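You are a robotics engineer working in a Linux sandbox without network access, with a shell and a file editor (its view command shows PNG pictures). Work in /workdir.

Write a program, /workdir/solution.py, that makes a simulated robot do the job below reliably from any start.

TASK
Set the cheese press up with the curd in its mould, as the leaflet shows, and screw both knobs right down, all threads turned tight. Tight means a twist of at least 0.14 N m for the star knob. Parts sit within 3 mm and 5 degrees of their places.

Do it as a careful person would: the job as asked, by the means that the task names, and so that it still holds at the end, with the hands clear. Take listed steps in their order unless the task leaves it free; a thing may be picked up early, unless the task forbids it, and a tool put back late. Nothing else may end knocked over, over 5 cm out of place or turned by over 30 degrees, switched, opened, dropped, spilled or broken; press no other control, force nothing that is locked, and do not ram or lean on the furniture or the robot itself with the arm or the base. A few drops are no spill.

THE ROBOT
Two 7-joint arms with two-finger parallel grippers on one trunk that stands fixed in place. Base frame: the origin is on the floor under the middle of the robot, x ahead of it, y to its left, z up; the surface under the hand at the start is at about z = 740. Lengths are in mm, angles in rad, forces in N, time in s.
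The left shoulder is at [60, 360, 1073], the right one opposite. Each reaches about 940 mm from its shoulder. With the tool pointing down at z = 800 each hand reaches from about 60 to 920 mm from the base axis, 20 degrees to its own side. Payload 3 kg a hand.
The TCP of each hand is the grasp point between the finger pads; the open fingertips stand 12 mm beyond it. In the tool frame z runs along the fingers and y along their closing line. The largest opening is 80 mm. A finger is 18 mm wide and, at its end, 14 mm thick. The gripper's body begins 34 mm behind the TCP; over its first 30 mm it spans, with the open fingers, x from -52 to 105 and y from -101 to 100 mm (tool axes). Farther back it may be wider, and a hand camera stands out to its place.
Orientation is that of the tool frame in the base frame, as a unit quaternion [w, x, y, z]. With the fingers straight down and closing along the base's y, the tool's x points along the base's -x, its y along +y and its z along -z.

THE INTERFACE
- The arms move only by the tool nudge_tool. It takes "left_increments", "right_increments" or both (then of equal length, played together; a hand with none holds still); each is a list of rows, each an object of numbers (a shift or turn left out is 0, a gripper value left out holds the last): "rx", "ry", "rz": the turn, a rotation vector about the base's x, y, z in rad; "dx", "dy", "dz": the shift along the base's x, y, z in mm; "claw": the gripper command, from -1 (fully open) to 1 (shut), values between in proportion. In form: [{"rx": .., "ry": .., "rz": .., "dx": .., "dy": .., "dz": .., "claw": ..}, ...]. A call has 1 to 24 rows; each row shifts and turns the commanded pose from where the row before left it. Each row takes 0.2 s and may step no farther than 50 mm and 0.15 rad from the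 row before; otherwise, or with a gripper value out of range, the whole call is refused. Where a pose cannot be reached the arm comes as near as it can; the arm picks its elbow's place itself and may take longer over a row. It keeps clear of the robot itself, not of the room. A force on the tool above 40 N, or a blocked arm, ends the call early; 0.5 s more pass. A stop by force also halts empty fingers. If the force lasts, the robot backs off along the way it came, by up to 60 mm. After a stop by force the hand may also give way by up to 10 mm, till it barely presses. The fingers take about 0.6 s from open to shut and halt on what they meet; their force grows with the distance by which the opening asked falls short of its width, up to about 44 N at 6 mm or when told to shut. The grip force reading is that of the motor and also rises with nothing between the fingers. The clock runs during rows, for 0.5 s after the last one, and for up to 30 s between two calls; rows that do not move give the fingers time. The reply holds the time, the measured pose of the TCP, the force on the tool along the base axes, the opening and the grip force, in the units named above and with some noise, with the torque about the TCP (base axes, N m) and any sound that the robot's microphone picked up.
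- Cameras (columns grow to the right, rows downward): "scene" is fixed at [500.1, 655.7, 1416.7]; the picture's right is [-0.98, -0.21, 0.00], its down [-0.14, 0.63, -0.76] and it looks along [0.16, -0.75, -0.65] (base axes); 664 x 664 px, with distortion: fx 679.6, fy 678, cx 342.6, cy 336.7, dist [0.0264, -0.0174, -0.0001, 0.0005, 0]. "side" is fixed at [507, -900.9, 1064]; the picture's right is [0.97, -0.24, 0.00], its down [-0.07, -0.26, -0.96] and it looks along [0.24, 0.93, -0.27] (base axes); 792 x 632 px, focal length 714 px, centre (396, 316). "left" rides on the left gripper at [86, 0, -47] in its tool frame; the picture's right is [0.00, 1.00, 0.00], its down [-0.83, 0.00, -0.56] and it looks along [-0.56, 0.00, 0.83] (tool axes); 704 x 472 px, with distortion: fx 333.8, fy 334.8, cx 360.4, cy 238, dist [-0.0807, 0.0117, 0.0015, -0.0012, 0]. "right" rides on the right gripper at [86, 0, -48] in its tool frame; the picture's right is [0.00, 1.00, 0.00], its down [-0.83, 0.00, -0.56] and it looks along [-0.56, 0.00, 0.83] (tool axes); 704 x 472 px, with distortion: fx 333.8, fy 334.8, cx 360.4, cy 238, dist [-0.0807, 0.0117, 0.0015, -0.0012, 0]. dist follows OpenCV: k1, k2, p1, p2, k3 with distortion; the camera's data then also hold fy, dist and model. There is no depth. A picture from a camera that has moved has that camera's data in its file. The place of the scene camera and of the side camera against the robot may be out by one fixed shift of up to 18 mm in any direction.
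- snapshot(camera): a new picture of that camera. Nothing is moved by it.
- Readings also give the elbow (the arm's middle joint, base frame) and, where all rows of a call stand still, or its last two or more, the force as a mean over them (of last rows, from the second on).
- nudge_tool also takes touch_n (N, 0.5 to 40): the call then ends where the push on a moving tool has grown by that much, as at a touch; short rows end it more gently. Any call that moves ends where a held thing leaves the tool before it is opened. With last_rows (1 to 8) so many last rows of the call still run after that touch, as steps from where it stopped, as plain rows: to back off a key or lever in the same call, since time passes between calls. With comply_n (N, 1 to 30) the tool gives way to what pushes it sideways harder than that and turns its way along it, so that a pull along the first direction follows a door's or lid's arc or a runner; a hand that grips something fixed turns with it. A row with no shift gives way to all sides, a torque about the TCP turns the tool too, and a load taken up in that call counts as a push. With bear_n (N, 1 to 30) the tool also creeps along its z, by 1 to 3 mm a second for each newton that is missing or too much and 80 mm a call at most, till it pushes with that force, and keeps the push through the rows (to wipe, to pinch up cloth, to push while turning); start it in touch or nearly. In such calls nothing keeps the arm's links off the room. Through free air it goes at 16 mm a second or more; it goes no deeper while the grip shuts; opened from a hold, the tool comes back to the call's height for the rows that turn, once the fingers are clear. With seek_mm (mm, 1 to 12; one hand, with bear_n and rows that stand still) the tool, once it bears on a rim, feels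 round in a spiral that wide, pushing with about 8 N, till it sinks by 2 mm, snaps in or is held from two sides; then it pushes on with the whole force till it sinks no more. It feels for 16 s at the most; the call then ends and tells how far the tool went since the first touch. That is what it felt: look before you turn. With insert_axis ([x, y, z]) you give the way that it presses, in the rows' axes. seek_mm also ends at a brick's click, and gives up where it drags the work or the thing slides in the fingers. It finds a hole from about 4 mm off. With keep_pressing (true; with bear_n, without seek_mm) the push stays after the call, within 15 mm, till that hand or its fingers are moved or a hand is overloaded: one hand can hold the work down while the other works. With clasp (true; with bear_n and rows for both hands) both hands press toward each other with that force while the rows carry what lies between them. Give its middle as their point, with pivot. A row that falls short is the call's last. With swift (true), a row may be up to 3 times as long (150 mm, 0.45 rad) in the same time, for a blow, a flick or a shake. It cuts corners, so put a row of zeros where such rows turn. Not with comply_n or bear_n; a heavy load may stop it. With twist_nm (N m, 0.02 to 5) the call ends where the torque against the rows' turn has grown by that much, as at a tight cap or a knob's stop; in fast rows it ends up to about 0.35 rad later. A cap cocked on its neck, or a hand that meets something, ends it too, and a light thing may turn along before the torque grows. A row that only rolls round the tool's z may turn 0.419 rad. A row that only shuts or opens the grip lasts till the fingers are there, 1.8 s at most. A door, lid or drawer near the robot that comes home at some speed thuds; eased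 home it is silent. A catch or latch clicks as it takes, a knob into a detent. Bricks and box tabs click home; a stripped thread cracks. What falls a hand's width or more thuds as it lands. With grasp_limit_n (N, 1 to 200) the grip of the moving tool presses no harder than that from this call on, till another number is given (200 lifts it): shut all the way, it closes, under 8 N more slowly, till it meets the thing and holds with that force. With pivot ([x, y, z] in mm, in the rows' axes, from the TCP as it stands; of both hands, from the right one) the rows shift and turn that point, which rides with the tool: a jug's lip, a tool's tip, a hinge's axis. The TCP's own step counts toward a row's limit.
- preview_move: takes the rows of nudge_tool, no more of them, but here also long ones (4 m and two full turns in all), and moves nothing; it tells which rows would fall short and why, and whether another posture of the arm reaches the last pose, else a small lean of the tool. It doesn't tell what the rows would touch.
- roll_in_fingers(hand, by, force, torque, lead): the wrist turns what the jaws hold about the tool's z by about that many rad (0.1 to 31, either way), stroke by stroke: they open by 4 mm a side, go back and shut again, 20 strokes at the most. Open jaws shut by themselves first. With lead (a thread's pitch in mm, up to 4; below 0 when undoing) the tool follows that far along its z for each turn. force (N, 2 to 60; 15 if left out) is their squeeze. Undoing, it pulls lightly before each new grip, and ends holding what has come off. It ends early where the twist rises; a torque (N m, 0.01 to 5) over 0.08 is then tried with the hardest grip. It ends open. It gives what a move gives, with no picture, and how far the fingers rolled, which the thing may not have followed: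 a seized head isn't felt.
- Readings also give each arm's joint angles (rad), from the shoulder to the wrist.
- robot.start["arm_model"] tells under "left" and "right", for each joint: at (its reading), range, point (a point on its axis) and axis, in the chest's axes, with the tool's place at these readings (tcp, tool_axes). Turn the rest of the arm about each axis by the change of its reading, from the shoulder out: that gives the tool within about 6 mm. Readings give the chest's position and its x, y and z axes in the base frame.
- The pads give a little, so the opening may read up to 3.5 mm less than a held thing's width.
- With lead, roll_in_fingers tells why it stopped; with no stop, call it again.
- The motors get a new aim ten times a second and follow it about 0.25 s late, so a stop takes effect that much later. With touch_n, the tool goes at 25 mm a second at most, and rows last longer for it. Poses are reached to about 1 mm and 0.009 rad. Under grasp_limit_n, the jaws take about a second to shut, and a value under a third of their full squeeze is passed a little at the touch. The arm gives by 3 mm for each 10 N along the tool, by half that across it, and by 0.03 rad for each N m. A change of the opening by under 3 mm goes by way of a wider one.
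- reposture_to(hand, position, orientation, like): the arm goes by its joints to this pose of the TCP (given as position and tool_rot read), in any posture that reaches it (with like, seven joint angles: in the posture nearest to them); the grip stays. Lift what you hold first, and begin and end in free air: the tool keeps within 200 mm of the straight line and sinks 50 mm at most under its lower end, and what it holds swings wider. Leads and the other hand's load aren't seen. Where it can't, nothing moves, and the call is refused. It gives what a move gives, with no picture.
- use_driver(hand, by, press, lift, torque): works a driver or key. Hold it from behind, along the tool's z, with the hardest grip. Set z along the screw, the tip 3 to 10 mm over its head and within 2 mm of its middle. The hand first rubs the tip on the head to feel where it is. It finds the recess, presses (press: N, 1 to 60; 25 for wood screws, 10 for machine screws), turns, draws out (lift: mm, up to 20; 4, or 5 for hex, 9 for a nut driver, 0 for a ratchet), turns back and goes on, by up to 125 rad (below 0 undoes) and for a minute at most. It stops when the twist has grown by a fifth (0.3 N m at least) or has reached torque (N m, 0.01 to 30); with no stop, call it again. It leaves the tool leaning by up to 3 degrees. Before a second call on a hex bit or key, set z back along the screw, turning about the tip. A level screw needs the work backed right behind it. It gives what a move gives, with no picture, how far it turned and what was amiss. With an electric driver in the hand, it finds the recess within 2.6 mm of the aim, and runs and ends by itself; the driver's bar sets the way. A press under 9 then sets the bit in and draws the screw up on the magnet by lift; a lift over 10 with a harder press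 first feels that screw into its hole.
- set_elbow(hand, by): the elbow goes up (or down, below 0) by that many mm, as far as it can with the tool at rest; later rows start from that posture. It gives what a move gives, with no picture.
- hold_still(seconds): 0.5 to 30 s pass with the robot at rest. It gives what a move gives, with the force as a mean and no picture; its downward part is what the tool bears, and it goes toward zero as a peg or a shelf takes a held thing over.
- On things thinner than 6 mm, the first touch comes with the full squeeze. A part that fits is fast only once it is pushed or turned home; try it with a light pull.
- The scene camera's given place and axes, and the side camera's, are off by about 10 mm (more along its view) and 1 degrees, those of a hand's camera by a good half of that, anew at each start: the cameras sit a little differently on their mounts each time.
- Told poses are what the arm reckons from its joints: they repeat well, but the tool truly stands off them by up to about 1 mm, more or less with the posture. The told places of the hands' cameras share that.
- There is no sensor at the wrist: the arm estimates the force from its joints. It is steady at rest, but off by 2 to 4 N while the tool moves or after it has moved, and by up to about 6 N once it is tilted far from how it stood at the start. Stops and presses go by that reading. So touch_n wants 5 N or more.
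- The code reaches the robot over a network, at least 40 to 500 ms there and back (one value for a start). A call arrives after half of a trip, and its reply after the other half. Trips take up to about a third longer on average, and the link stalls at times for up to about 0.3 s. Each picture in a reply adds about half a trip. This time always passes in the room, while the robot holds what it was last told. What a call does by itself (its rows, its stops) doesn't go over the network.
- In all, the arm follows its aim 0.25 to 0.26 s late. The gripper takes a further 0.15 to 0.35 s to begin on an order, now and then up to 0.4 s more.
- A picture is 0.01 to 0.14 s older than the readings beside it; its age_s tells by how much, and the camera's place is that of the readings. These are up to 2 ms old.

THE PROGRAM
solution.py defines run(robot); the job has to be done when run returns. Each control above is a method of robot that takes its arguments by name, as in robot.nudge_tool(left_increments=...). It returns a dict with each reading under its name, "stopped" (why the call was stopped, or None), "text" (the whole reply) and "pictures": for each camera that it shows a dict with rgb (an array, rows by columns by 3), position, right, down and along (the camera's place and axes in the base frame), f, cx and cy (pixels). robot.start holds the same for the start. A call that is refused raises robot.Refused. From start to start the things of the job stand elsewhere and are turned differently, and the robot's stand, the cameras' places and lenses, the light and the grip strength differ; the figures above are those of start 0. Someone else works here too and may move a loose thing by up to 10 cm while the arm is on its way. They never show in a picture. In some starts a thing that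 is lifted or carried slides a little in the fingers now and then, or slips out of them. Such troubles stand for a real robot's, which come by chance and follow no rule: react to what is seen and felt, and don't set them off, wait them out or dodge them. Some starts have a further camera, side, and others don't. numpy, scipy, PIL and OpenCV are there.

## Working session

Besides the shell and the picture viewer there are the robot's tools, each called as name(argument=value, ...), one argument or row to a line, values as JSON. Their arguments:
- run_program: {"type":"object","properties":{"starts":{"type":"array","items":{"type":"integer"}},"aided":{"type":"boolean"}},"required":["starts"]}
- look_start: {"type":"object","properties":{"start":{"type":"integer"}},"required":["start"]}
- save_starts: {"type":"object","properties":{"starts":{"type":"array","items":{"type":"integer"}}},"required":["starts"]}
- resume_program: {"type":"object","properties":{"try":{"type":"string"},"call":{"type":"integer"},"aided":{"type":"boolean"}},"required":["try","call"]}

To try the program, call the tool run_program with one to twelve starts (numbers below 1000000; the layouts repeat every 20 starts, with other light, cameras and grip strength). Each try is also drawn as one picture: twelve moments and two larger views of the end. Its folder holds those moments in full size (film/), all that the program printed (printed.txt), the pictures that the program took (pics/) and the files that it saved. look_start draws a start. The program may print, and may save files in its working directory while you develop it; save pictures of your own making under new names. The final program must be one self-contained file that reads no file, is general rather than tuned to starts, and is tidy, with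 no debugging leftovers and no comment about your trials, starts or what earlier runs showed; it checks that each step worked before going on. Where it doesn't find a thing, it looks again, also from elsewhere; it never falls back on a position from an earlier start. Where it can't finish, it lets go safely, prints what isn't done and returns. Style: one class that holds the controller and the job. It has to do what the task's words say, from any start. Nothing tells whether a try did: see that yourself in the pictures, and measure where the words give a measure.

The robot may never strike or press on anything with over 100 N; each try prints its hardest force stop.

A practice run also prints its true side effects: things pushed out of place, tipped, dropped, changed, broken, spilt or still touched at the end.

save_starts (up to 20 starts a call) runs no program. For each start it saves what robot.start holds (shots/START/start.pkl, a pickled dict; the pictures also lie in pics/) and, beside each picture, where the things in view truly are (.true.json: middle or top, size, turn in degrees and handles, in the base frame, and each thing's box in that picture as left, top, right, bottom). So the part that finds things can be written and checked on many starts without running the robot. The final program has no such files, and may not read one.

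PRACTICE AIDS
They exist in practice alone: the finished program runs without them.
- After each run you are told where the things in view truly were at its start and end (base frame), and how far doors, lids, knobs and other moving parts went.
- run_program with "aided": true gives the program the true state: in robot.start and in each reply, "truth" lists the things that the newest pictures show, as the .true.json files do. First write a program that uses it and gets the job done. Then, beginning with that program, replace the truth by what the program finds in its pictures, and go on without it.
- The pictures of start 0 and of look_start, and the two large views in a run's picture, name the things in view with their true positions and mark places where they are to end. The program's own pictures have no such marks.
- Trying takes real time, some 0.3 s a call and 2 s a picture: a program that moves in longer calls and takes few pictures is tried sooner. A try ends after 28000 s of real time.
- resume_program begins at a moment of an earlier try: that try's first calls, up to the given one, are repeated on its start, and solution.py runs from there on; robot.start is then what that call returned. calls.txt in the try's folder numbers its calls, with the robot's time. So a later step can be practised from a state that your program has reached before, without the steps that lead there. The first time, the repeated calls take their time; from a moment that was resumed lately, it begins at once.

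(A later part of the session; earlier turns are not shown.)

run_program(
  starts=[40,41,43,46,47,49],
)

```text
start 40: the program ran to its end; ended at 1927 s after 1156 calls; force stops 0; side effects: none; picture: runs/011_start40/film.png
truly, at the start (base frame, mm): cheese press base middle [603.0, -19.0, 843.0], turned 90.0 degrees; whey tray middle [799.0, 290.0, 757.0], turned -92.0 degrees; cheese mould middle [858.0, 148.0, 780.0], turned 25.0 degrees; fresh curd middle [676.0, 321.0, 772.0], turned -92.0 degrees; cheese follower middle [568.0, 177.0, 754.0], turned -90.0 degrees; pusher block middle [797.0, 57.0, 757.0], turned -50.0 degrees; oak pressure bar middle [922.0, -325.0, 755.0], turned -175.0 degrees; red cross bar middle [785.0, -315.0, 754.0], turned -90.0 degrees; press spring middle [836.0, -440.0, 755.0], turned -116.0 degrees; brass collar middle [672.0, -203.0, 752.0], turned -93.0 degrees; press spring middle [565.0, -230.0, 755.0], turned 175.0 degrees; brass collar middle [718.0, -263.0, 752.0], turned 156.0 degrees; star knob middle [570.0, -176.0, 749.0], turned -163.0 degrees; star knob middle [611.0, -274.0, 750.0], turned 174.0 degrees; cheese mould board middle [749.0, 237.0, 744.0], turned -92.0 degrees; press spring board middle [750.0, -315.0, 750.0], turned -90.0 degrees
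truly, at the end (base frame, mm): cheese press base middle [590.0, -32.0, 843.0], turned 89.0 degrees; whey tray middle [601.0, -33.0, 773.0], turned 89.0 degrees; cheese mould middle [589.0, -33.0, 800.0], turned 145.0 degrees; fresh curd middle [588.0, -31.0, 792.0], turned -143.0 degrees; cheese follower middle [589.0, -32.0, 830.0], turned -121.0 degrees; pusher block middle [589.0, -32.0, 841.0], turned -31.0 degrees; oak pressure bar middle [590.0, -31.0, 868.0], turned 89.0 degrees; red cross bar middle [591.0, -31.0, 913.0], turned -91.0 degrees; press spring middle [592.0, 49.0, 892.0], turned 142.0 degrees; brass collar middle [589.0, -111.0, 923.0], turned 175.0 degrees; press spring middle [590.0, -111.0, 892.0], turned -127.0 degrees; brass collar middle [591.0, 49.0, 923.0], turned 145.0 degrees; star knob middle [589.0, -112.0, 940.0], turned 49.0 degrees; star knob middle [750.0, -360.0, 757.0], turned -150.0 degrees; orange t-shirt middle [671.0, 511.0, 751.0], its own corners (two of the hem, then the upper outer ends) [[790.0, 535.0, 753.0], [788.0, 469.0, 749.0], [702.0, 441.0, 749.0], [703.0, 584.0, 751.0]], the middle of its top edge [796.0, 514.0, 748.0], 27% lying open
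Setback: the tray is not where it was
Setback: the left arm was stopped: stopped in row 1 (left hand): the held thing left the tool; the commanded pose is now the measured one
Setback: the tray is not where it was
Setback: the base was not where it had been
Setback: the knob is not where it was
Setback: the knob does not go in
Setback: the knob does not go in
Setback: the knob does not go in
Setback: the knob does not go in
Setback: the knob does not go in
Setback: the knob does not go in
Setback: the knob does not go in
Setback: the knob does not go in
Setback: the knob does not go in
Setback: the knob does not go in
Not done: fit the knob, fit the knob, screw a knob down, screw a knob down

start 41: the program ran to its end; ended at 1852 s after 883 calls; force stops 0; side effects: none; picture: runs/011_start41/film.png
truly, at the start (base frame, mm): cheese press base middle [783.0, 14.0, 843.0], turned -179.0 degrees; whey tray middle [771.0, 318.0, 757.0], turned -45.0 degrees; cheese mould middle [815.0, 180.0, 780.0], turned -93.0 degrees; fresh curd middle [571.0, 251.0, 764.0], turned 115.0 degrees; cheese follower middle [578.0, -47.0, 754.0], turned 118.0 degrees; pusher block middle [689.0, -112.0, 757.0], turned 110.0 degrees; oak pressure bar middle [850.0, -315.0, 757.0], turned -90.0 degrees; red cross bar middle [785.0, -315.0, 754.0], turned -90.0 degrees; press spring middle [645.0, -23.0, 755.0], turned -15.0 degrees; brass collar middle [928.0, -303.0, 744.0], turned 11.0 degrees; press spring middle [716.0, -344.0, 763.0], turned 10.0 degrees; brass collar middle [669.0, -398.0, 752.0], turned -95.0 degrees; star knob middle [594.0, -146.0, 749.0], turned -174.0 degrees; star knob middle [575.0, -319.0, 749.0], turned -135.0 degrees;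 press spring board middle [750.0, -315.0, 750.0], turned -90.0 degrees; cheese mould board middle [753.0, 253.0, 744.0], turned -93.0 degrees
truly, at the end (base frame, mm): cheese press base middle [642.0, 25.0, 843.0], turned 176.0 degrees; whey tray middle [643.0, 37.0, 773.0], turned 176.0 degrees; cheese mould middle [642.0, 26.0, 800.0], turned -127.0 degrees; fresh curd middle [641.0, 25.0, 792.0], turned 151.0 degrees; cheese follower middle [641.0, 25.0, 830.0], turned 125.0 degrees; pusher block middle [642.0, 25.0, 841.0], turned 126.0 degrees; oak pressure bar middle [641.0, 25.0, 868.0], turned 175.0 degrees; red cross bar middle [642.0, 25.0, 913.0], turned 175.0 degrees; press spring middle [721.0, 19.0, 892.0], turned -44.0 degrees; brass collar middle [928.0, -303.0, 744.0], turned 11.0 degrees; press spring middle [562.0, 32.0, 892.0], turned 43.0 degrees; brass collar middle [669.0, -398.0, 752.0], turned -95.0 degrees; star knob middle [594.0, -146.0, 749.0], turned -174.0 degrees; star knob middle [575.0, -319.0, 749.0], turned -135.0 degrees; orange t-shirt middle [671.0, 511.0, 751.0], its own corners (two of the hem, then the upper outer ends) [[790.0, 535.0, 753.0], [788.0, 469.0, 749.0], [702.0, 441.0, 749.0], [703.0, 584.0, 751.0]], the middle of its top edge [796.0, 514.0, 748.0], 27% lying open
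Setback: the pusher is not where it was
Setback: the base was not where it had been
Setback: the base was not where it had been
Setback: the right hand did not get through: it fell short
Setback: the right hand did not get through: it fell short
Not done: fit the collar, fit the collar, fit the knob, fit the knob, screw a knob down, screw a knob down

start 43: the program did not end by itself; ended at 53 s after 37 calls; force stops 0; side effects: none; picture: runs/011_start43/film.png
truly, at the start (base frame, mm): cheese press base middle [772.0, -96.0, 843.0], turned -89.0 degrees; whey tray middle [898.0, 260.0, 755.0], turned 102.0 degrees; cheese mould middle [766.0, 143.0, 780.0], turned -9.0 degrees; fresh curd middle [568.0, 304.0, 764.0], turned 74.0 degrees; cheese follower middle [587.0, 17.0, 754.0], turned -153.0 degrees; pusher block middle [604.0, 160.0, 762.0], turned -50.0 degrees; oak pressure bar middle [919.0, -434.0, 755.0], turned -147.0 degrees; red cross bar middle [785.0, -367.0, 754.0], turned -90.0 degrees; press spring middle [557.0, -328.0, 755.0], turned 67.0 degrees; brass collar middle [564.0, -281.0, 744.0], turned 110.0 degrees; press spring middle [553.0, -110.0, 755.0], turned 147.0 degrees; brass collar middle [697.0, -521.0, 744.0], turned -107.0 degrees; star knob middle [601.0, -214.0, 749.0], turned -147.0 degrees; star knob middle [635.0, -385.0, 757.0], turned -36.0 degrees; press spring board middle [750.0, -367.0, 750.0], turned -90.0 degrees; cheese mould board middle [746.0, 206.0, 744.0], turned -92.0 degrees
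truly, at the end (base frame, mm): cheese press base middle [772.0, -96.0, 843.0], turned -89.0 degrees; whey tray middle [898.0, 260.0, 755.0], turned 102.0 degrees; cheese mould middle [766.0, 143.0, 780.0], turned -9.0 degrees; fresh curd middle [568.0, 304.0, 764.0], turned 74.0 degrees; cheese follower middle [587.0, 17.0, 754.0], turned -153.0 degrees; pusher block middle [604.0, 160.0, 762.0], turned -50.0 degrees; oak pressure bar middle [919.0, -434.0, 755.0], turned -147.0 degrees; red cross bar middle [785.0, -367.0, 754.0], turned -90.0 degrees; press spring middle [557.0, -328.0, 755.0], turned 67.0 degrees; brass collar middle [564.0, -281.0, 744.0], turned 110.0 degrees; press spring middle [553.0, -110.0, 755.0], turned 147.0 degrees; brass collar middle [697.0, -521.0, 744.0], turned -107.0 degrees; star knob middle [601.0, -214.0, 749.0], turned -147.0 degrees; star knob middle [635.0, -385.0, 757.0], turned -36.0 degrees; press spring board middle [750.0, -367.0, 750.0], turned -90.0 degrees; orange t-shirt middle [670.0, 461.0, 751.0], its own corners (two of the hem, then the upper outer ends) [[790.0, 485.0, 753.0], [788.0, 420.0, 749.0], [702.0, 391.0, 749.0], [703.0, 534.0, 751.0]], the middle of its top edge [795.0, 464.0, 748.0], 27% lying open

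start 46: the program ran to its end; ended at 2134 s after 1218 calls; force stops 0; side effects: none; picture: runs/011_start46/film.png
truly, at the start (base frame, mm): cheese press base middle [765.0, -90.0, 843.0], turned -90.0 degrees; whey tray middle [837.0, 251.0, 757.0], turned 6.0 degrees; cheese mould middle [866.0, 96.0, 778.0], turned -102.0 degrees; fresh curd middle [682.0, 296.0, 772.0], turned -94.0 degrees; cheese follower middle [623.0, -5.0, 754.0], turned -76.0 degrees; pusher block middle [878.0, -136.0, 757.0], turned -143.0 degrees; oak pressure bar middle [917.0, -403.0, 755.0], turned -24.0 degrees; red cross bar middle [747.0, -447.0, 754.0], turned -87.0 degrees; press spring middle [831.0, -497.0, 755.0], turned 178.0 degrees; brass collar middle [591.0, -266.0, 744.0], turned -1.0 degrees; press spring middle [593.0, -346.0, 755.0], turned -176.0 degrees; brass collar middle [648.0, -580.0, 744.0], turned 52.0 degrees; star knob middle [650.0, -266.0, 757.0], turned 84.0 degrees; star knob middle [622.0, -495.0, 749.0], turned 13.0 degrees; press spring board middle [759.0, -342.0, 750.0], turned -91.0 degrees; cheese mould board middle [752.0, 210.0, 744.0], turned -94.0 degrees
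truly, at the end (base frame, mm): cheese press base middle [694.0, -93.0, 843.0], turned -175.0 degrees; whey tray middle [694.0, -81.0, 773.0], turned -175.0 degrees; cheese mould middle [695.0, -91.0, 800.0], turned -16.0 degrees; fresh curd middle [694.0, -91.0, 792.0], turned 173.0 degrees; cheese follower middle [695.0, -92.0, 830.0], turned -140.0 degrees; pusher block middle [695.0, -91.0, 841.0], turned -38.0 degrees; oak pressure bar middle [694.0, -93.0, 868.0], turned -175.0 degrees; red cross bar middle [694.0, -93.0, 913.0], turned 5.0 degrees; press spring middle [615.0, -100.0, 892.0], turned 43.0 degrees; brass collar middle [774.0, -86.0, 923.0], turned -39.0 degrees; press spring middle [774.0, -85.0, 892.0], turned 177.0 degrees; brass collar middle [615.0, -100.0, 923.0], turned 69.0 degrees; star knob middle [774.0, -86.0, 939.0], turned -85.0 degrees; star knob middle [589.0, -259.0, 749.0], turned -20.0 degrees; orange t-shirt middle [671.0, 461.0, 751.0], its own corners (two of the hem, then the upper outer ends) [[790.0, 485.0, 753.0], [788.0, 419.0, 749.0], [702.0, 391.0, 749.0], [703.0, 534.0, 751.0]], the middle of its top edge [796.0, 464.0, 748.0], 27% lying open; press spring board middle [759.0, -342.0, 750.0], turned -91.0 degrees
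Setback: the mould is not where it was
Setback: the knob does not get tight
Setback: the knob is not where it was
Setback: the base was not where it had been
Setback: the knob does not go in
Setback: the knob does not go in
Setback: the knob does not go in
Setback: the knob does not go in
Setback: the knob does not go in
Setback: the knob does not go in
Setback: the knob does not go in
Setback: the knob does not go in
Setback: the knob does not go in
Setback: the knob does not go in
Not done: fit the knob, fit the knob, screw a knob down, screw a knob down

start 47: the program ran to its end; ended at 1419 s after 725 calls; force stops 0; side effects: none; picture: runs/011_start47/film.png
truly, at the start (base frame, mm): cheese press base middle [795.0, 54.0, 843.0], turned -82.0 degrees; whey tray middle [827.0, 395.0, 757.0], turned -103.0 degrees; cheese mould middle [748.0, 233.0, 780.0], turned 106.0 degrees; fresh curd middle [675.0, 427.0, 772.0], turned -90.0 degrees; cheese follower middle [578.0, 403.0, 754.0], turned -61.0 degrees; pusher block middle [584.0, 163.0, 757.0], turned -19.0 degrees; oak pressure bar middle [792.0, -160.0, 757.0], turned 3.0 degrees; red cross bar middle [763.0, -310.0, 754.0], turned -90.0 degrees; press spring middle [603.0, 78.0, 755.0], turned -75.0 degrees; brass collar middle [826.0, -347.0, 744.0], turned 85.0 degrees; press spring middle [673.0, -378.0, 755.0], turned 19.0 degrees; brass collar middle [681.0, -261.0, 752.0], turned 89.0 degrees; star knob middle [574.0, -161.0, 749.0], turned -74.0 degrees; star knob middle [563.0, -363.0, 749.0], turned -173.0 degrees; cheese mould board middle [750.0, 345.0, 744.0], turned -90.0 degrees; press spring board middle [750.0, -215.0, 750.0], turned -90.0 degrees
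truly, at the end (base frame, mm): cheese press base middle [794.0, 53.0, 843.0], turned -82.0 degrees; whey tray middle [784.0, 53.0, 773.0], turned -83.0 degrees; cheese mould middle [794.0, 54.0, 800.0], turned 114.0 degrees; fresh curd middle [794.0, 54.0, 792.0], turned -151.0 degrees; cheese follower middle [793.0, 55.0, 830.0], turned -32.0 degrees; pusher block middle [793.0, 55.0, 841.0], turned -92.0 degrees; oak pressure bar middle [794.0, 53.0, 868.0], turned -82.0 degrees; red cross bar middle [794.0, 54.0, 913.0], turned 98.0 degrees; press spring middle [783.0, 132.0, 892.0], turned 139.0 degrees; brass collar middle [806.0, -26.0, 923.0], turned -175.0 degrees; press spring middle [805.0, -27.0, 892.0], turned -152.0 degrees; brass collar middle [783.0, 133.0, 923.0], turned -74.0 degrees; star knob middle [784.0, 133.0, 939.0], turned -35.0 degrees; star knob middle [805.0, -26.0, 939.0], turned 49.0 degrees; orange t-shirt middle [671.0, 611.0, 751.0], its own corners (two of the hem, then the upper outer ends) [[790.0, 635.0, 753.0], [788.0, 569.0, 749.0], [702.0, 541.0, 749.0], [703.0, 684.0, 751.0]], the middle of its top edge [796.0, 614.0, 748.0], 27% lying open; cheese mould board middle [750.0, 345.0, 744.0], turned -90.0 degrees
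Setback: the left arm was stopped: stopped in row 4 (left hand): the held thing left the tool; the commanded pose is now the measured one
Setback: the curd is not where it was
Setback: the right hand did not get through: it fell short
The press is set up and both knobs are tight.

start 49: the program ran to its end; ended at 1628 s after 771 calls; force stops 0; side effects: none; picture: runs/011_start49/film.png
truly, at the start (base frame, mm): cheese press base middle [696.0, -60.0, 843.0], turned -74.0 degrees; whey tray middle [888.0, 329.0, 755.0], turned -167.0 degrees; cheese mould middle [797.0, 188.0, 780.0], turned 121.0 degrees; fresh curd middle [675.0, 327.0, 772.0], turned -90.0 degrees; cheese follower middle [572.0, 134.0, 754.0], turned -84.0 degrees; pusher block middle [792.0, 103.0, 762.0], turned 115.0 degrees; oak pressure bar middle [831.0, -206.0, 757.0], turned 90.0 degrees; red cross bar middle [785.0, -315.0, 754.0], turned -90.0 degrees; press spring middle [882.0, -181.0, 755.0], turned 58.0 degrees; brass collar middle [819.0, -472.0, 744.0], turned -111.0 degrees; press spring middle [751.0, -324.0, 763.0], turned 78.0 degrees; brass collar middle [565.0, -292.0, 744.0], turned 24.0 degrees; star knob middle [634.0, -302.0, 757.0], turned -69.0 degrees; star knob middle [605.0, -375.0, 750.0], turned -120.0 degrees; press spring board middle [750.0, -315.0, 750.0], turned -90.0 degrees; cheese mould board middle [750.0, 245.0, 744.0], turned -90.0 degrees
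truly, at the end (base frame, mm): cheese press base middle [716.0, -11.0, 843.0], turned -100.0 degrees; whey tray middle [706.0, -9.0, 773.0], turned -101.0 degrees; cheese mould middle [717.0, -10.0, 800.0], turned 60.0 degrees; fresh curd middle [716.0, -10.0, 792.0], turned -150.0 degrees; cheese follower middle [717.0, -10.0, 830.0], turned -124.0 degrees; pusher block middle [717.0, -9.0, 841.0], turned -48.0 degrees; oak pressure bar middle [716.0, -11.0, 868.0], turned -101.0 degrees; red cross bar middle [716.0, -10.0, 913.0], turned -100.0 degrees; press spring middle [702.0, -89.0, 892.0], turned 54.0 degrees; brass collar middle [701.0, -89.0, 923.0], turned 138.0 degrees; press spring middle [730.0, 67.0, 892.0], turned -115.0 degrees; brass collar middle [731.0, 68.0, 923.0], turned -145.0 degrees; star knob middle [731.0, 68.0, 939.0], turned 100.0 degrees; star knob middle [702.0, -90.0, 939.0], turned -127.0 degrees; orange t-shirt middle [670.0, 511.0, 751.0], its own corners (two of the hem, then the upper outer ends) [[790.0, 535.0, 753.0], [788.0, 470.0, 749.0], [702.0, 441.0, 749.0], [703.0, 584.0, 751.0]], the middle of its top edge [795.0, 514.0, 748.0], 27% lying open
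Setback: the right hand did not get through: it fell short
Setback: the right hand did not get through: stopped in row 16 (right hand): the force on the tool changed by as much as was asked; the commanded pose now lies on the row's line, as far along as the tool got
The press is set up and both knobs are tight.
```

```bash
cd /workdir; ls runs/011_start43 runs/011_start43/pics; cat runs/011_start43/log.txt runs/011_start43/printed.txt | cut -c1-200 | tail; echo; grep -n -v "fit_held\|fit_rod\|fit_standing base\|sure " runs/011_start40/log.txt | cut -c1-210 | sed -n 18,60p
```

```text
runs/011_start43:
calls.txt
film
film.png
log.txt
pics
printed.txt
solution.py

runs/011_start43/pics:
000_left.json
000_left.png
000_right.json
000_right.png
000_scene.json
000_scene.png
000_side.json
000_side.png
007_left.json
007_left.png
012_left.json
012_left.png
017_left.json
017_left.png
022_left.json
022_left.png
031_right.json
031_right.png
036_right.json
036_right.png
041_right.json
041_right.png
046_right.json
046_right.png
[0] == ('tray', 0) held=False t=0.0 cpu=0
[37]     fit_standing tray n5 0.67 [-0.01 -0.    0.02][-0.  0.  0.]

19:[37]     knob [ 570.5 -176.3  739.7] h-12.7 t0.1 0.80 0.36
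20:[37]     knob [ 613.2 -274.8  740.7] h-36.0 t8.1 0.74 0.36
21:[37]     left [-5.44 -1.93 -1.99][-0.5  0.  -0.1]
22:[37]     right [-2.48  3.13 -3.78][-0.5  0.3 -0.2]
23:[37] == ('tray', 0) held=False t=54.2 cpu=26
24:[37]     plan_move tray left cost 5.8 lean -0 open 17 spot [790.  260.  747.7] h120.0 t0.0
25:[46]     fit_standing tray n1 0.83 [-0.02 -0.    0.03][ 0.  0. -0.]
27:[46]     fit_standing tray n1 0.83 [0. 0. 0.][-0.  0. -0.]
28:[49]     fit_standing tray n2 0.47 [-0.01 -0.    0.02][-0.  0.  0.]
30:[49]     fit_standing tray n1 0.07 [-0. -0. -0.][-0. -0.  0.]
31:[49] PRINT Setback: the tray is not where it was
32:[49] == ('tray', 0) held=False t=100.9 cpu=30
33:[49]   search tray
34:[66]     fit_standing tray n4 0.81 [0.   0.   0.02][-0.  -0.1 -0.1]
36:[66] == ('tray', 0) held=False t=125.8 cpu=33
37:[66]     plan_move tray left cost 2.5 lean -0 open 17 spot None
38:[72]     fit_standing tray n1 0.87 [ 0.01 -0.02  0.04][-0.  -0.   0.1]
40:[72]     fit_standing tray n1 0.87 [0. 0. 0.][ 0. -0.  0.]
41:[75]     fit_standing tray n2 0.82 [ 0.01 -0.01  0.02][-0.  -0.   0.1]
43:[75]     fit_standing tray n1 0.80 [-0. -0. -0.][ 0. -0.  0.]
44:[77]     shut w 3.8 g 24.7
46:[80] == ('tray', 0) held=True t=151.2 cpu=36
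47:[81]   insert
48:[83]   ! nudge_tool stopped in row 1 (left hand): the held thing left the tool; the commanded pose is now the measured one [] [807.2, 262.9, 854.8] F [-1.3, -0.8, 1.6] w 0.0
49:[83] PRINT Setback: the left arm was stopped: stopped in row 1 (left hand): the held thing left the tool; the commanded pose is now the measured one
50:[83] == ('tray', 0) held=True t=156.5 cpu=36
51:[84]     let go [ 292.1 -154.    92.3] h179.5 t0.1 F [0.0, -0.5, 0.6]
52:[85] PRINT Setback: the tray is not where it was
53:[85] == ('tray', 0) held=False t=159.5 cpu=36
54:[85]   search tray
55:[102]     fit_standing tray n4 0.79 [-0.   -0.02  0.03][-0.1 -0.1 -0. ]
57:[102] == ('tray', 0) held=False t=184.5 cpu=39
58:[102]     plan_move tray left cost 4.0 lean 10 open 17 spot None
59:[108]     fit_standing tray n1 0.84 [ 0.01 -0.01  0.03][ 0.  -0.   0.2]
61:[108]     fit_standing tray n1 0.84 [-0. -0. -0.][ 0. -0.  0.]
62:[111]     fit_standing tray n2 0.78 [ 0.01 -0.01  0.02][-0.  -0.   0.1]
64:[111]     fit_standing tray n1 0.75 [-0. -0.  0.][ 0.  0. -0.]
65:[113]     shut w 2.8 g 25.1
67:[116] == ('tray', 0) held=True t=209.6 cpu=41
68:[117]   insert
75:[130]     let go [-1.1  0.2 24.3] h-0.2 t0.2 F [-1.5, 0.6, -1.2]
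76:[131]   check_seated
77:[134]     fit_standing tray n1 0.83 [ 0.01 -0.73  0.29][-0.  -0.1 -0.2]
```

```bash
cd /workdir && for s in 40 41 46 47 49; do echo "--- $s"; grep -c reposture runs/011_start$s/log.txt; grep "reposture\|REFUSED" runs/011_start$s/log.txt | head -4 | cut -c1-250; grep "short" runs/011_start$s/log.txt | head -4 | cut -c1-250; tail -1 runs/011_start$s/log.txt; done
```

```text
--- 40
8
[137]   reposture left [ 0.03  1.05  0.39  1.09 -0.56  0.79 -2.61] -> [ 0.25  1.    0.03  1.11 -0.15  0.73 -2.78] want [ 0.27  1.    0.    1.12 -0.12  0.72 -2.79] dt 1.6 [-0.05 -0.04 -0.24]
[154]   reposture left [ 0.46  0.87 -0.42  1.27  0.31  1.39 -0.16] -> [ 0.17  0.82  0.    1.29  0.    1.35 -0.01] want [ 0.18  0.82  0.    1.28  0.    1.35 -0.01] dt 1.7 [-0.08 -0.05  0.51]
[288]   reposture right [-0.17  1.06  0.32  1.12 -0.37  0.74 -3.04] -> [ 0.03  1.03  0.01  1.13  0.01  0.72 -3.21] want [ 0.04  1.03  0.    1.13  0.01  0.72 -3.21] dt 1.5 [-0.21  0.6   0.17]
[343]   reposture right [ 0.35  0.51 -0.62  1.55  0.22  1.46 -0.3 ] -> [-0.14  0.44 -0.01  1.55 -0.04  1.45 -0.14] want [-0.15  0.44  0.    1.56 -0.04  1.45 -0.14] dt 2.0 [-0.22  0.2  -0.41]
[610]   short left [4.04 2.87 0.57][-0.3  0.   0.2] goal [602.56 -98.47 947.23] stretch [627.61] roll [1.56] q [0.63, 0.625, 0.082, 1.487, -0.052, 1.03, 1.59]
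[615]   short left [ 4.94  5.97 -0.43][-0.3  0.4  0.4] goal [602.56 -98.47 947.23] stretch [627.61] roll [1.57] q [0.632, 0.623, 0.073, 1.492, -0.042, 1.03, 1.583]
[619]   short left [0.74 2.67 1.77][-0.2 -0.   0.2] goal [602.56 -98.47 947.23] stretch [627.61] roll [0.93] q [0.565, 0.62, 0.166, 1.501, -0.11, 1.026, 0.991]
[624]   short left [-10.46  -7.13  -2.93][ 0.4 -0.6 -0.1] goal [602.56 -98.47 947.23] stretch [627.61] roll [1.57] q [0.698, 0.613, 0.028, 1.517, -0.035, 1.011, 1.604]
[1156] end t 1927.2 cpu 170.059049472
--- 41
10
[57]   reposture left [ 0.1   1.    0.53  0.95 -0.3   1.36 -2.06] -> [ 0.37  0.94  0.01  0.95  0.13  1.35 -2.23] want [ 0.38  0.94  0.    0.96  0.14  1.35 -2.23] dt 1.9 [0.36 0.04 0.25]
[75]   reposture left [ 0.53  0.96 -0.44  1.21  0.42  0.96  0.05] -> [ 0.24  0.9  -0.    1.23 -0.03  0.91  0.26] want [ 0.24  0.9   0.    1.23 -0.03  0.91  0.26] dt 1.8 [0.5  0.53 0.37]
[247]   reposture right [ 0.11  0.89  0.56  1.03 -0.49  1.24 -2.55] -> [ 0.43  0.81 -0.01  1.06 -0.03  1.18 -2.73] want [ 0.43  0.81  0.    1.07 -0.04  1.17 -2.72] dt 2.0 [ 0.12 -0.11 -0.3 ]
[273]   reposture right [ 0.47  0.73 -0.48  1.26  0.33  1.35 -0.01] -> [ 0.15  0.68 -0.    1.26  0.02  1.32  0.14] want [0.15 0.68 0.   1.26 0.02 1.32 0.14] dt 1.9 [ 0.4  -0.3   0.22]
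[246]   short right [0.72 0.99 1.7 ][ 0.3  0.2 -0.2] goal [774.98 -41.09 996.  ] stretch [687.38] roll [-2.72] q [0.112, 0.89, 0.56, 1.031, -0.49, 1.244, -2.546]
[422]   short right [-5.49 -1.41  7.45][ -0.1  -0.3 -22.5] goal [862.99  13.51 983.05] stretch [748.21] roll [1.82] q [-0.068, 1.649, 1.883, 0.75, -1.566, 1.141, -3.644]
[422] PRINT Setback: the right hand did not get through: it fell short
[427]   short right [ -7.34  -3.06 -18.65][-1.  -0.8 38.4] goal [ 861.54   14.46 1009.05] stretch [691.47] roll [-3.16] q [-0.094, 1.653, 1.871, 0.796, -1.571, 1.136, -3.643]
[882] end t 1852.1 cpu 318.566969906
--- 46
6
[78]   reposture left [ 0.08  0.96  0.36  1.18 -0.52  0.56 -2.93] -> [ 0.3   0.92  0.02  1.2  -0.09  0.5  -3.13] want [ 0.32  0.92  0.    1.2  -0.06  0.5  -3.15] dt 1.5 [-0.26 -0.    0.63]
[95]   reposture left [ 0.83  0.87 -0.47  1.36  0.25  1.73 -0.22] -> [ 0.48  0.81  0.01  1.37 -0.03  1.7  -0.03] want [ 0.48  0.81  0.    1.37 -0.03  1.7  -0.03] dt 1.8 [-0.52  0.08 -0.03]
[211]   reposture right [ 0.2   0.45  0.33  2.06 -0.24  0.66  0.18] -> [ 0.52  0.43  0.01  2.07 -0.01  0.64  0.02] want [ 0.53  0.43  0.    2.07 -0.    0.64  0.01] dt 1.5 [ 0.24 -0.3  -0.21]
[402]   reposture right [-0.44  1.04  0.42  1.14 -0.44  0.94 -2.96] -> [-0.2   0.99  0.03  1.16 -0.03  0.89 -3.13] want [-0.18  0.99  0.    1.16 -0.    0.89 -3.14] dt 1.6 [ 0.22 -0.16  0.19]
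[42]   short left [0.52 0.62 1.89][ 0.1 -0.  -0.3] goal [815.48 216.38 846.61] stretch [680.85] roll [-3.38] q [-0.024, 1.016, 0.342, 1.114, -0.337, 1.063, -3.248]
[279]   short right [-6.2 -2.1 -9.1][-0.4  1.1 -0.1] goal [ 594.3 -137.1  996.9] stretch [504.12] roll [0.68] q [0.478, 0.168, -0.086, 2.08, 0.017, 0.897, 0.672]
[322]   short right [1.25 0.74 1.49][-0.3  0.1 -0.1] goal [660.55 -91.04 927.11] stretch [572.52] roll [0.33] q [0.37, 0.489, 0.058, 1.765, -0.04, 0.888, 0.354]
[550]   short right [ 0.6  -0.5   1.93][-0.  -0.1  0.3] goal [731.5  -50.4  998.47] stretch [678.87] roll [0.86] q [0.538, 0.75, -0.199, 1.136, 0.222, 1.339, 0.796]
[1218] end t 2134.2 cpu 181.465177575
--- 47
7
[166]   reposture left [-0.55  0.35  0.43  2.35 -0.1   0.46 -1.28] -> [-0.11  0.31  0.02  2.35  0.21  0.47 -1.51] want [-0.09  0.32  0.    2.34  0.23  0.47 -1.51] dt 1.7 [-0.26 -0.55  0.32]
[200]   reposture left [ 0.68  0.39 -0.3   2.25  0.1   0.44  0.67] -> [ 0.36  0.38 -0.    2.24 -0.15  0.45  0.84] want [ 0.36  0.38  0.    2.24 -0.16  0.44  0.85] dt 1.4 [ 0.14 -0.24  0.75]
[281]   reposture left [-0.13  0.68  0.65  1.43 -0.34  1.11 -0.89] -> [ 0.35  0.58  0.    1.44  0.11  1.07 -1.13] want [ 0.35  0.58  0.    1.44  0.1   1.07 -1.12] dt 2.2 [0.11 0.08 0.41]
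[345]   reposture right [ 0.18  0.86  0.45  1.08 -0.56  1.01 -2.48] -> [ 0.45  0.81 -0.01  1.1  -0.16  0.95 -2.63] want [ 0.45  0.81  0.    1.09 -0.16  0.95 -2.63] dt 1.6 [-0.48  0.36  0.22]
[349]   short right [-16.29  -8.36  -4.38][ 0.3 -0.6 28.3] goal [805.99 -25.44 984.68] stretch [772.69] roll [-1.02] q [0.576, 1.201, -0.314, 0.429, -0.017, 1.531, -1.529]
[349] PRINT Setback: the right hand did not get through: it fell short
[725] end t 1419.1 cpu 85.789428386
--- 49
9
[86]   reposture right [ 0.17  0.85  0.41  1.22 -0.34  1.13 -1.43] -> [ 0.44  0.81 -0.    1.24 -0.    1.1  -1.58] want [ 0.44  0.8   0.    1.24 -0.    1.1  -1.58] dt 1.7 [ 0.04  0.25 -0.21]
[378]   reposture right [ 1.47  1.72 -1.32  2.42  2.48  1.07 -3.64] -> [-0.74  0.46  0.48  2.24 -2.85  0.27 -0.48] want [-0.19  0.41  0.    2.22 -3.13  0.24  0.  ] dt 9.2 [ 0.19 -0.2  -0.2 ]
[386]   reposture right [-0.73  0.48  0.46  2.24 -2.58  0.27 -0.7 ] -> [-0.24  0.44  0.02  2.19 -2.84  0.18 -0.24] want [-0.2   0.45  0.    2.18 -2.92  0.17 -0.15] dt 1.8 [-0.1  0.4  0. ]
[404]   reposture right [ 0.17  0.91  0.75  1.08 -0.77  1.21 -2.25] -> [ 0.57  0.78  0.04  1.12 -0.17  1.07 -2.48] want [ 0.59  0.78  0.    1.12 -0.14  1.07 -2.5 ] dt 2.3 [-0.2   0.31 -0.42]
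[337]   short left [ -0.2   6.7 -12.5][0.8 0.4 0.5] goal [ 727.3   68.1 1000.7] stretch [652.55] roll [-0.13] q [0.332, 0.639, 0.096, 1.358, -0.058, 1.15, -0.093]
[363]   short right [-3.37 -1.76 27.46][  0.4  -0.1 -30.3] goal [729.87  67.26 983.44] stretch [798.07] roll [0.99] q [0.291, 1.183, 0.349, 0.489, 0.421, 1.578, 1.447]
[363] PRINT Setback: the right hand did not get through: it fell short
[377]   short right [26.49 32.   16.4 ][ 20.4  -2.7 -18.1] goal [ 588.31 -459.9   824.4 ] stretch [462.82] roll [0.] q [1.466, 1.724, -1.323, 2.416, 2.477, 1.075, -3.639]
[771] end t 1627.8 cpu 100.72309289
```

```bash
cd /workdir && grep -n -A48 -m1 "screw_down" runs/011_start40/log.txt | cut -c1-150 | sed 's/stopped in row/row/; s/the commanded pose.*\[\]//' | grep -v "shut w"; grep -B8 -m1 "screw_down" runs/011_start40/log.txt | cut -c1-150
```

```text
348:[544]   screw_down
349-[547]   reposture right [ 0.39 -0.29 -0.76  2.38 -0.24  0.99 -0.21] -> [-0.39 -0.21 -0.01  2.39 -0.01  0.96 -0.39] want [-0.4  -0.21  0.    2.39  
350-[554]     fit_standing knob n1 0.86 [-0.11  0.34  0.03][-0.  -0.2 -0.3]
352-[557]       stroke 20 [602.2, -98.9, 952.5] F [-0.8, -4.5, 2.1] T [0.05, 0.17, 0.08] w 34.6
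354-[562]       stroke 23 [602.6, -98.5, 952.5] F [-0.4, -1.8, 0.0] T [0.01, 0.0, 0.07] w 34.6
356-[567]       stroke 23 [602.5, -99.0, 951.3] F [-2.4, -4.6, 0.7] T [0.07, -0.03, 0.22] w 34.6
358-[572]       stroke 23 [602.5, -99.0, 951.8] F [4.6, -2.5, 2.7] T [-0.02, 0.21, 0.17] w 34.6
360-[577]       stroke 23 [602.3, -99.1, 949.7] F [1.5, -3.7, 0.4] T [-0.04, 0.32, 0.07] w 34.6
362-[582]       stroke 23 [601.6, -99.7, 950.4] F [0.2, -4.4, 3.3] T [0.04, 0.25, 0.16] w 34.6
364-[587]       stroke 23 [601.6, -99.5, 950.0] F [-2.1, -1.6, 1.0] T [-0.09, -0.01, 0.1] w 34.6
366-[592]       stroke 23 [601.4, -99.5, 948.7] F [0.9, -3.8, 0.8] T [0.07, 0.26, 0.16] w 34.6
368-[597]       stroke 23 [601.7, -99.5, 947.9] F [-0.1, -4.6, 0.0] T [0.12, 0.25, 0.11] w 34.6
370-[602]       stroke 23 [601.2, -100.1, 948.1] F [-4.4, -0.8, 4.0] T [-0.15, 0.11, 0.08] w 34.6
372-[607]       stroke 23 [599.3, -101.5, 945.7] F [-3.5, -3.1, 0.1] T [-0.14, 0.21, 0.1] w 34.6
373-[610]   short left [4.04 2.87 0.57][-0.3  0.   0.2] goal [602.56 -98.47 947.23] stretch [627.61] roll [1.56] q [0.63, 0.625, 0.082, 1.487, -0.052,
375-[612]       stroke 23 [598.8, -104.8, 947.4] F [-3.0, -10.9, 2.9] T [-0.08, 0.33, 0.19] w 33.6
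376-[615]   short left [ 4.94  5.97 -0.43][-0.3  0.4  0.4] goal [602.56 -98.47 947.23] stretch [627.61] roll [1.57] q [0.632, 0.623, 0.073, 1.492, -0.
378-[617]       stroke 23 [597.2, -108.3, 949.5] F [2.9, -9.4, -3.2] T [0.16, 0.12, 0.3] w 33.6
379-[617]   ! nudge_tool row 14 (left hand): the torque grew by the amount asked;  [597.2, -10
380-[619]   short left [0.74 2.67 1.77][-0.2 -0.   0.2] goal [602.56 -98.47 947.23] stretch [627.61] roll [0.93] q [0.565, 0.62, 0.166, 1.501, -0.11, 
382-[621]       stroke 18 [605.0, -98.3, 950.9] F [12.3, 1.6, 8.4] T [0.23, 0.37, 0.1] w 0.0
383-[624]   short left [-10.46  -7.13  -2.93][ 0.4 -0.6 -0.1] goal [602.56 -98.47 947.23] stretch [627.61] roll [1.57] q [0.698, 0.613, 0.028, 1.517, 
385-[626]       stroke 23 [602.6, -107.8, 947.1] F [4.0, -8.7, -5.1] T [0.11, 0.17, 0.32] w 33.6
386-[626]   ! nudge_tool row 6 (left hand): the torque grew by the amount asked;  [602.6, -107
387-[628]   short left [-0.26 -1.53  1.87][-0.7 -0.3 -0.1] goal [602.56 -98.47 947.23] stretch [627.61] roll [0.92] q [0.59, 0.618, 0.141, 1.501, -0.0
389-[630]       stroke 18 [600.3, -106.4, 951.2] F [5.1, -8.9, -2.4] T [0.2, 0.29, 0.28] w 33.6
390-[630]   ! nudge_tool row 4 (left hand): the torque grew by the amount asked;  [600.3, -106
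391-[631]   check_seated
392-[632]   short left [0.7 3.1 1.3][-0.5  0.2 -0. ] goal [ 600.2 -106.4  986.5] stretch [634.77] roll [0.67] q [0.557, 0.585, 0.19, 1.463, -0.105, 1.
393-[634]     fit_standing knob n1 0.20 [-0.31  0.06  2.49][0.1 0.2 6.5]
394-[634]     fit_standing knob n1 0.25 [0.1  1.79 2.71][-3.8 -1.8 19.4]
395-[634]     fit_standing knob n1 0.26 [-0.37  2.38 -0.8 ][-2.4 -2.  19.6]
396-[634]     fit_standing knob n1 0.26 [-0.49  2.21 -4.74][-2.8 -1.8 19.4]
[534]     fit_rod_tops 0.56 [0.08 0.43 0.1 ][-0. -0.  0.]
[537]     fit_held knob 0.75 [ 0.    0.01 -0.  ][-0.1  0.  -0.2]
[537]     fit_standing base n2 0.79 [-0.13 -0.55 -0.25][-0.1  0.   0. ]
[537]     fit_rod_tops 0.53 [0.14 0.54 0.09][-0. -0.  0.]
[540]     let go [-80.1  -0.2 197.4] h0.1 t0.1 F [-0.3, 0.1, -0.8]
[541]   check_seated
[544]     fit_standing knob n1 0.79 [ 0.31  0.25 -1.19][-0.   0.4 -0.1]
[544] == ('knob', 80.0) held=False t=933.3 cpu=86
[544]   screw_down
```

```bash
cd /workdir && for s in 46 47; do echo "--- $s"; grep -A52 -m1 "screw_down" runs/011_start$s/log.txt | sed 's/stopped in row/row/; s/the commanded pose.*//; s/goal/g/; s/stretch.*//' | grep -v "shut w" | cut -c1-120 | head -30; done; echo; grep -A26 "insert" runs/011_start46/log.txt | tail -27 | cut -c1-170
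```

```text
--- 46
[562]   screw_down
[568]     fit_standing knob n1 0.81 [-0.41  0.38  0.43][-0.1 -0.1  0.1]
[571]       stroke 19 [731.2, -51.0, 952.6] F [-5.3, -1.8, -0.5] T [-0.08, -0.24, -0.27] w 34.5
[576]       stroke 23 [731.1, -51.1, 952.9] F [0.1, -0.6, 0.7] T [-0.16, -0.11, -0.11] w 34.5
[581]       stroke 23 [731.4, -51.2, 952.0] F [-3.7, -3.9, 0.6] T [0.02, -0.07, -0.26] w 34.5
[586]       stroke 23 [731.4, -51.4, 951.4] F [-2.7, -2.2, 0.3] T [-0.15, -0.14, -0.18] w 34.5
[591]       stroke 23 [731.0, -50.4, 951.0] F [0.1, 0.6, -0.1] T [-0.12, -0.09, -0.24] w 34.5
[596]       stroke 23 [731.6, -51.4, 950.2] F [2.1, -1.9, 1.2] T [-0.12, -0.1, -0.41] w 34.5
[601]       stroke 23 [731.4, -51.0, 949.6] F [-3.5, -1.1, 1.7] T [-0.11, -0.12, -0.19] w 34.5
[606]       stroke 23 [731.5, -51.5, 949.6] F [-1.2, -3.3, 3.1] T [-0.16, -0.01, -0.24] w 34.5
[609]   short right [ 0.2   0.79 -1.98][ 0.3 -0.   0.1] g [731.1  -50.59 949.08] 
[611]       stroke 23 [731.5, -51.3, 947.9] F [-2.0, -4.2, 0.5] T [-0.06, -0.19, -0.16] w 34.5
[616]       stroke 23 [731.0, -50.8, 947.9] F [-0.1, 0.2, 0.2] T [-0.18, -0.05, -0.24] w 34.5
[621]       stroke 23 [731.2, -51.3, 947.1] F [0.5, -0.8, 3.8] T [-0.04, -0.11, -0.14] w 34.5
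[626]       stroke 23 [731.3, -51.3, 946.8] F [2.5, -1.1, 0.4] T [-0.08, -0.12, -0.24] w 34.5
[631]       stroke 23 [731.7, -51.3, 947.2] F [0.3, -1.1, 0.8] T [-0.06, -0.11, -0.15] w 34.5
[636]       stroke 23 [731.0, -49.2, 946.5] F [1.5, 3.1, -0.8] T [-0.16, -0.2, -0.15] w 34.5
[641]       stroke 23 [730.8, -48.2, 947.3] F [2.5, 3.7, 1.2] T [-0.2, -0.04, -0.08] w 34.7
[646]       stroke 23 [730.7, -48.9, 946.8] F [6.8, 8.4, 0.1] T [-0.23, -0.13, -0.15] w 33.6
[649]   short right [-2.5  -2.61 -0.28][ 0.3 -0.2 -0.1] g [731.1  -50.59 947.58] 
[651]       stroke 23 [734.0, -51.3, 949.0] F [5.6, 5.5, -2.1] T [-0.1, -0.23, -0.16] w 0.0
[651]   ! nudge_tool row 13 (right hand): the held thing left the tool; 
[653]   short right [-2.6  -1.91  3.52][ 0.1 -0.4 -0.2] g [731.1  -50.59 947.58] 
[655]       stroke 19 [731.3, -50.2, 947.5] F [0.5, -0.4, -1.1] T [-0.04, 0.02, -0.23] w 0.0
[660]       stroke 23 [730.9, -50.2, 947.7] F [0.9, -0.8, 0.3] T [-0.05, 0.0, -0.28] w 0.0
[665]       stroke 23 [731.1, -50.7, 947.5] F [0.9, -0.3, 0.6] T [-0.19, 0.04, -0.24] w 0.0
[668] PRINT Setback: the knob does not get tight
[668] == ('knob', 80.0) held=False t=1345.8 cpu=93
[668]   screw_down
[674]     fit_standing knob n1 0.15 [ 0.47 -0.02 -0.4 ][ 0.  -0.   0.8]
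--- 47
[522]   screw_down
[528]     fit_standing knob n1 0.75 [ 0.11  0.03 -0.21][-0.  -0.1 -0.1]
[531]       stroke 20 [784.0, 133.3, 952.1] F [3.3, -0.3, -1.0] T [-0.22, -0.05, 0.13] w 34.6
[536]       stroke 23 [784.0, 133.5, 951.5] F [2.3, -0.3, -0.4] T [-0.18, -0.04, 0.08] w 34.6
[541]       stroke 23 [784.1, 133.2, 951.1] F [1.0, 1.2, -2.0] T [-0.18, 0.01, 0.03] w 34.6
[546]       stroke 23 [784.1, 133.7, 949.6] F [2.3, 4.5, -2.0] T [-0.23, -0.01, -0.02] w 34.6
[551]       stroke 23 [783.8, 133.2, 949.6] F [3.3, -1.0, -1.7] T [0.0, -0.2, -0.02] w 34.6
[556]       stroke 23 [784.0, 133.1, 948.9] F [1.2, 2.4, -1.9] T [-0.23, 0.05, 0.07] w 34.6
[561]       stroke 23 [784.2, 133.4, 948.3] F [-0.7, 2.2, -1.0] T [-0.3, -0.22, 0.02] w 34.6
[566]       stroke 23 [784.0, 133.6, 947.5] F [0.4, 0.7, -2.8] T [-0.22, -0.01, 0.03] w 34.6
[571]       stroke 23 [783.6, 133.2, 947.2] F [0.2, 1.8, -4.1] T [-0.07, -0.02, -0.03] w 34.6
[576]       stroke 23 [784.1, 133.6, 946.4] F [0.7, 1.2, -1.8] T [-0.13, -0.01, 0.08] w 34.6
[581]       stroke 23 [783.9, 133.8, 946.1] F [-0.3, 0.8, -1.6] T [-0.13, -0.17, 0.07] w 34.6
[586]       stroke 23 [783.9, 133.5, 946.2] F [-3.0, 1.4, -1.4] T [-0.14, 0.06, 0.06] w 34.6
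[591]       stroke 23 [783.6, 133.3, 947.2] F [-1.7, 1.8, -0.3] T [-0.06, -0.11, 0.01] w 34.2
[591]   ! nudge_tool row 7 (left hand): the torque grew by the amount asked; 
[595]       stroke 18 [784.4, 133.8, 947.4] F [-0.4, 0.5, -2.2] T [-0.24, 0.01, -0.03] w 34.6
[595]   ! nudge_tool row 3 (left hand): the torque grew by the amount asked; 
[596]   check_seated
[599]     fit_standing knob n1 0.79 [ 1.01  0.01 -1.9 ][  0.1   0.1 -27. ]
[599] == ('knob', 80.0) held=False t=1126.3 cpu=82
[599]     plan_move knob right cost 1.1 lean 18 open 54 spot None
[608]     sure knob [ 563.8 -363.3  739.8] h-23.2 t0.0 0.72 0.37 True
[608]     fit_standing knob n1 0.72 [-0.  0. -0.][ 0. -0. -0.]
[611]     sure knob [ 563.9 -363.2  739.6] h-23.3 t0.0 0.75 0.36 True
[611]     fit_standing knob n1 0.77 [ 0.  0. -0.][-0.  0. -0.]
[616]     fit_held knob 0.83 [-0.35 -0.14 -0.14][ 0.5 -0.2  0.1]
[616] == ('knob', 80.0) held=True t=1153.7 cpu=83
[617]   insert
[621]   reposture right [ 0.11  0.87  0.52  1.13 -0.53  0.95 -2.8 ] -> [ 0.41  0.8   0.04  1.15 -0.09  0.89 -2.98] want 

[1171]   insert
[1175]     fit_held knob 0.81 [ 0.27  0.04 -0.12][-0.1  0.2  0.1]
[1175]     fit_standing base n1 0.73 [-0.54  0.38 -0.03][ 0.  -0.1  0. ]
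[1175]     fit_rod_tops 0.44 [-0.37  0.13 -0.07][ 0. -0.  0.]
[1178]     fit_held knob 0.81 [ 0.02  0.01 -0.01][-0.  -0.   0.1]
[1178]     fit_standing base n2 0.75 [ 0.45 -0.17  0.07][ 0.  -0.1  0. ]
[1178]     fit_rod_tops 0.39 [-0.43  0.09  0.13][ 0. -0.  0.]
[1180]   ! nudge_tool stopped in row 5 (right hand): the force on the tool changed by as much as was asked; the commanded pose now lies on the row's line, as far along as
[1183]     fit_held knob 0.81 [ 0.    0.01 -0.01][-0.1 -0.   0. ]
[1183]     fit_standing base n1 0.75 [ 0.3   0.19 -0.15][-0. -0. -0.]
[1183]     fit_rod_tops 0.37 [ 0.52 -0.11  0.03][-0.  0. -0.]
[1185]   ! nudge_tool stopped in row 4 (right hand): the force on the tool changed by as much as was asked; the commanded pose now lies on the row's line, as far along as
[1188]     fit_held knob 0.81 [ 0.08 -0.03 -0.03][0.1 0.  0.1]
[1188]     fit_standing base n1 0.72 [-0.45  0.01  0.03][ 0. -0. -0.]
[1188]     fit_rod_tops 0.36 [0.02 0.13 0.06][-0.  0.  0.]
[1190]   ! nudge_tool stopped in row 4 (right hand): the force on the tool changed by as much as was asked; the commanded pose now lies on the row's line, as far along as
[1193]     fit_held knob 0.81 [-0.03  0.03 -0.01][-0.1 -0.1 -0. ]
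[1193]     fit_standing base n1 0.75 [ 0.01 -0.19 -0.16][-0. -0.  0.]
[1193]     fit_rod_tops 0.38 [ 0.33 -0.13  0.32][ 0. -0. -0.]
[1195]   ! nudge_tool stopped in row 4 (right hand): the force on the tool changed by as much as was asked; the commanded pose now lies on the row's line, as far along as
[1198]     fit_held knob 0.81 [-0.03 -0.01  0.02][0.1 0.1 0. ]
[1198]     fit_standing base n1 0.72 [-0.37  0.15 -0.11][ 0.  -0.  -0.1]
[1198]     fit_rod_tops 0.36 [ 0.23 -0.12 -0.11][ 0. -0. -0.]
[1200]   ! nudge_tool stopped in row 4 (right hand): the force on the tool changed by as much as was asked; the commanded pose now lies on the row's line, as far along as
[1203]     fit_held knob 0.81 [-0.06  0.02  0.04][-0.1 -0.  -0.1]
[1203]     fit_standing base n1 0.77 [-0.07 -0.1  -0.38][ 0.  -0.1  0. ]
[1203]     fit_rod_tops 0.42 [-0.06  0.48  0.26][ 0. -0.  0.]
```

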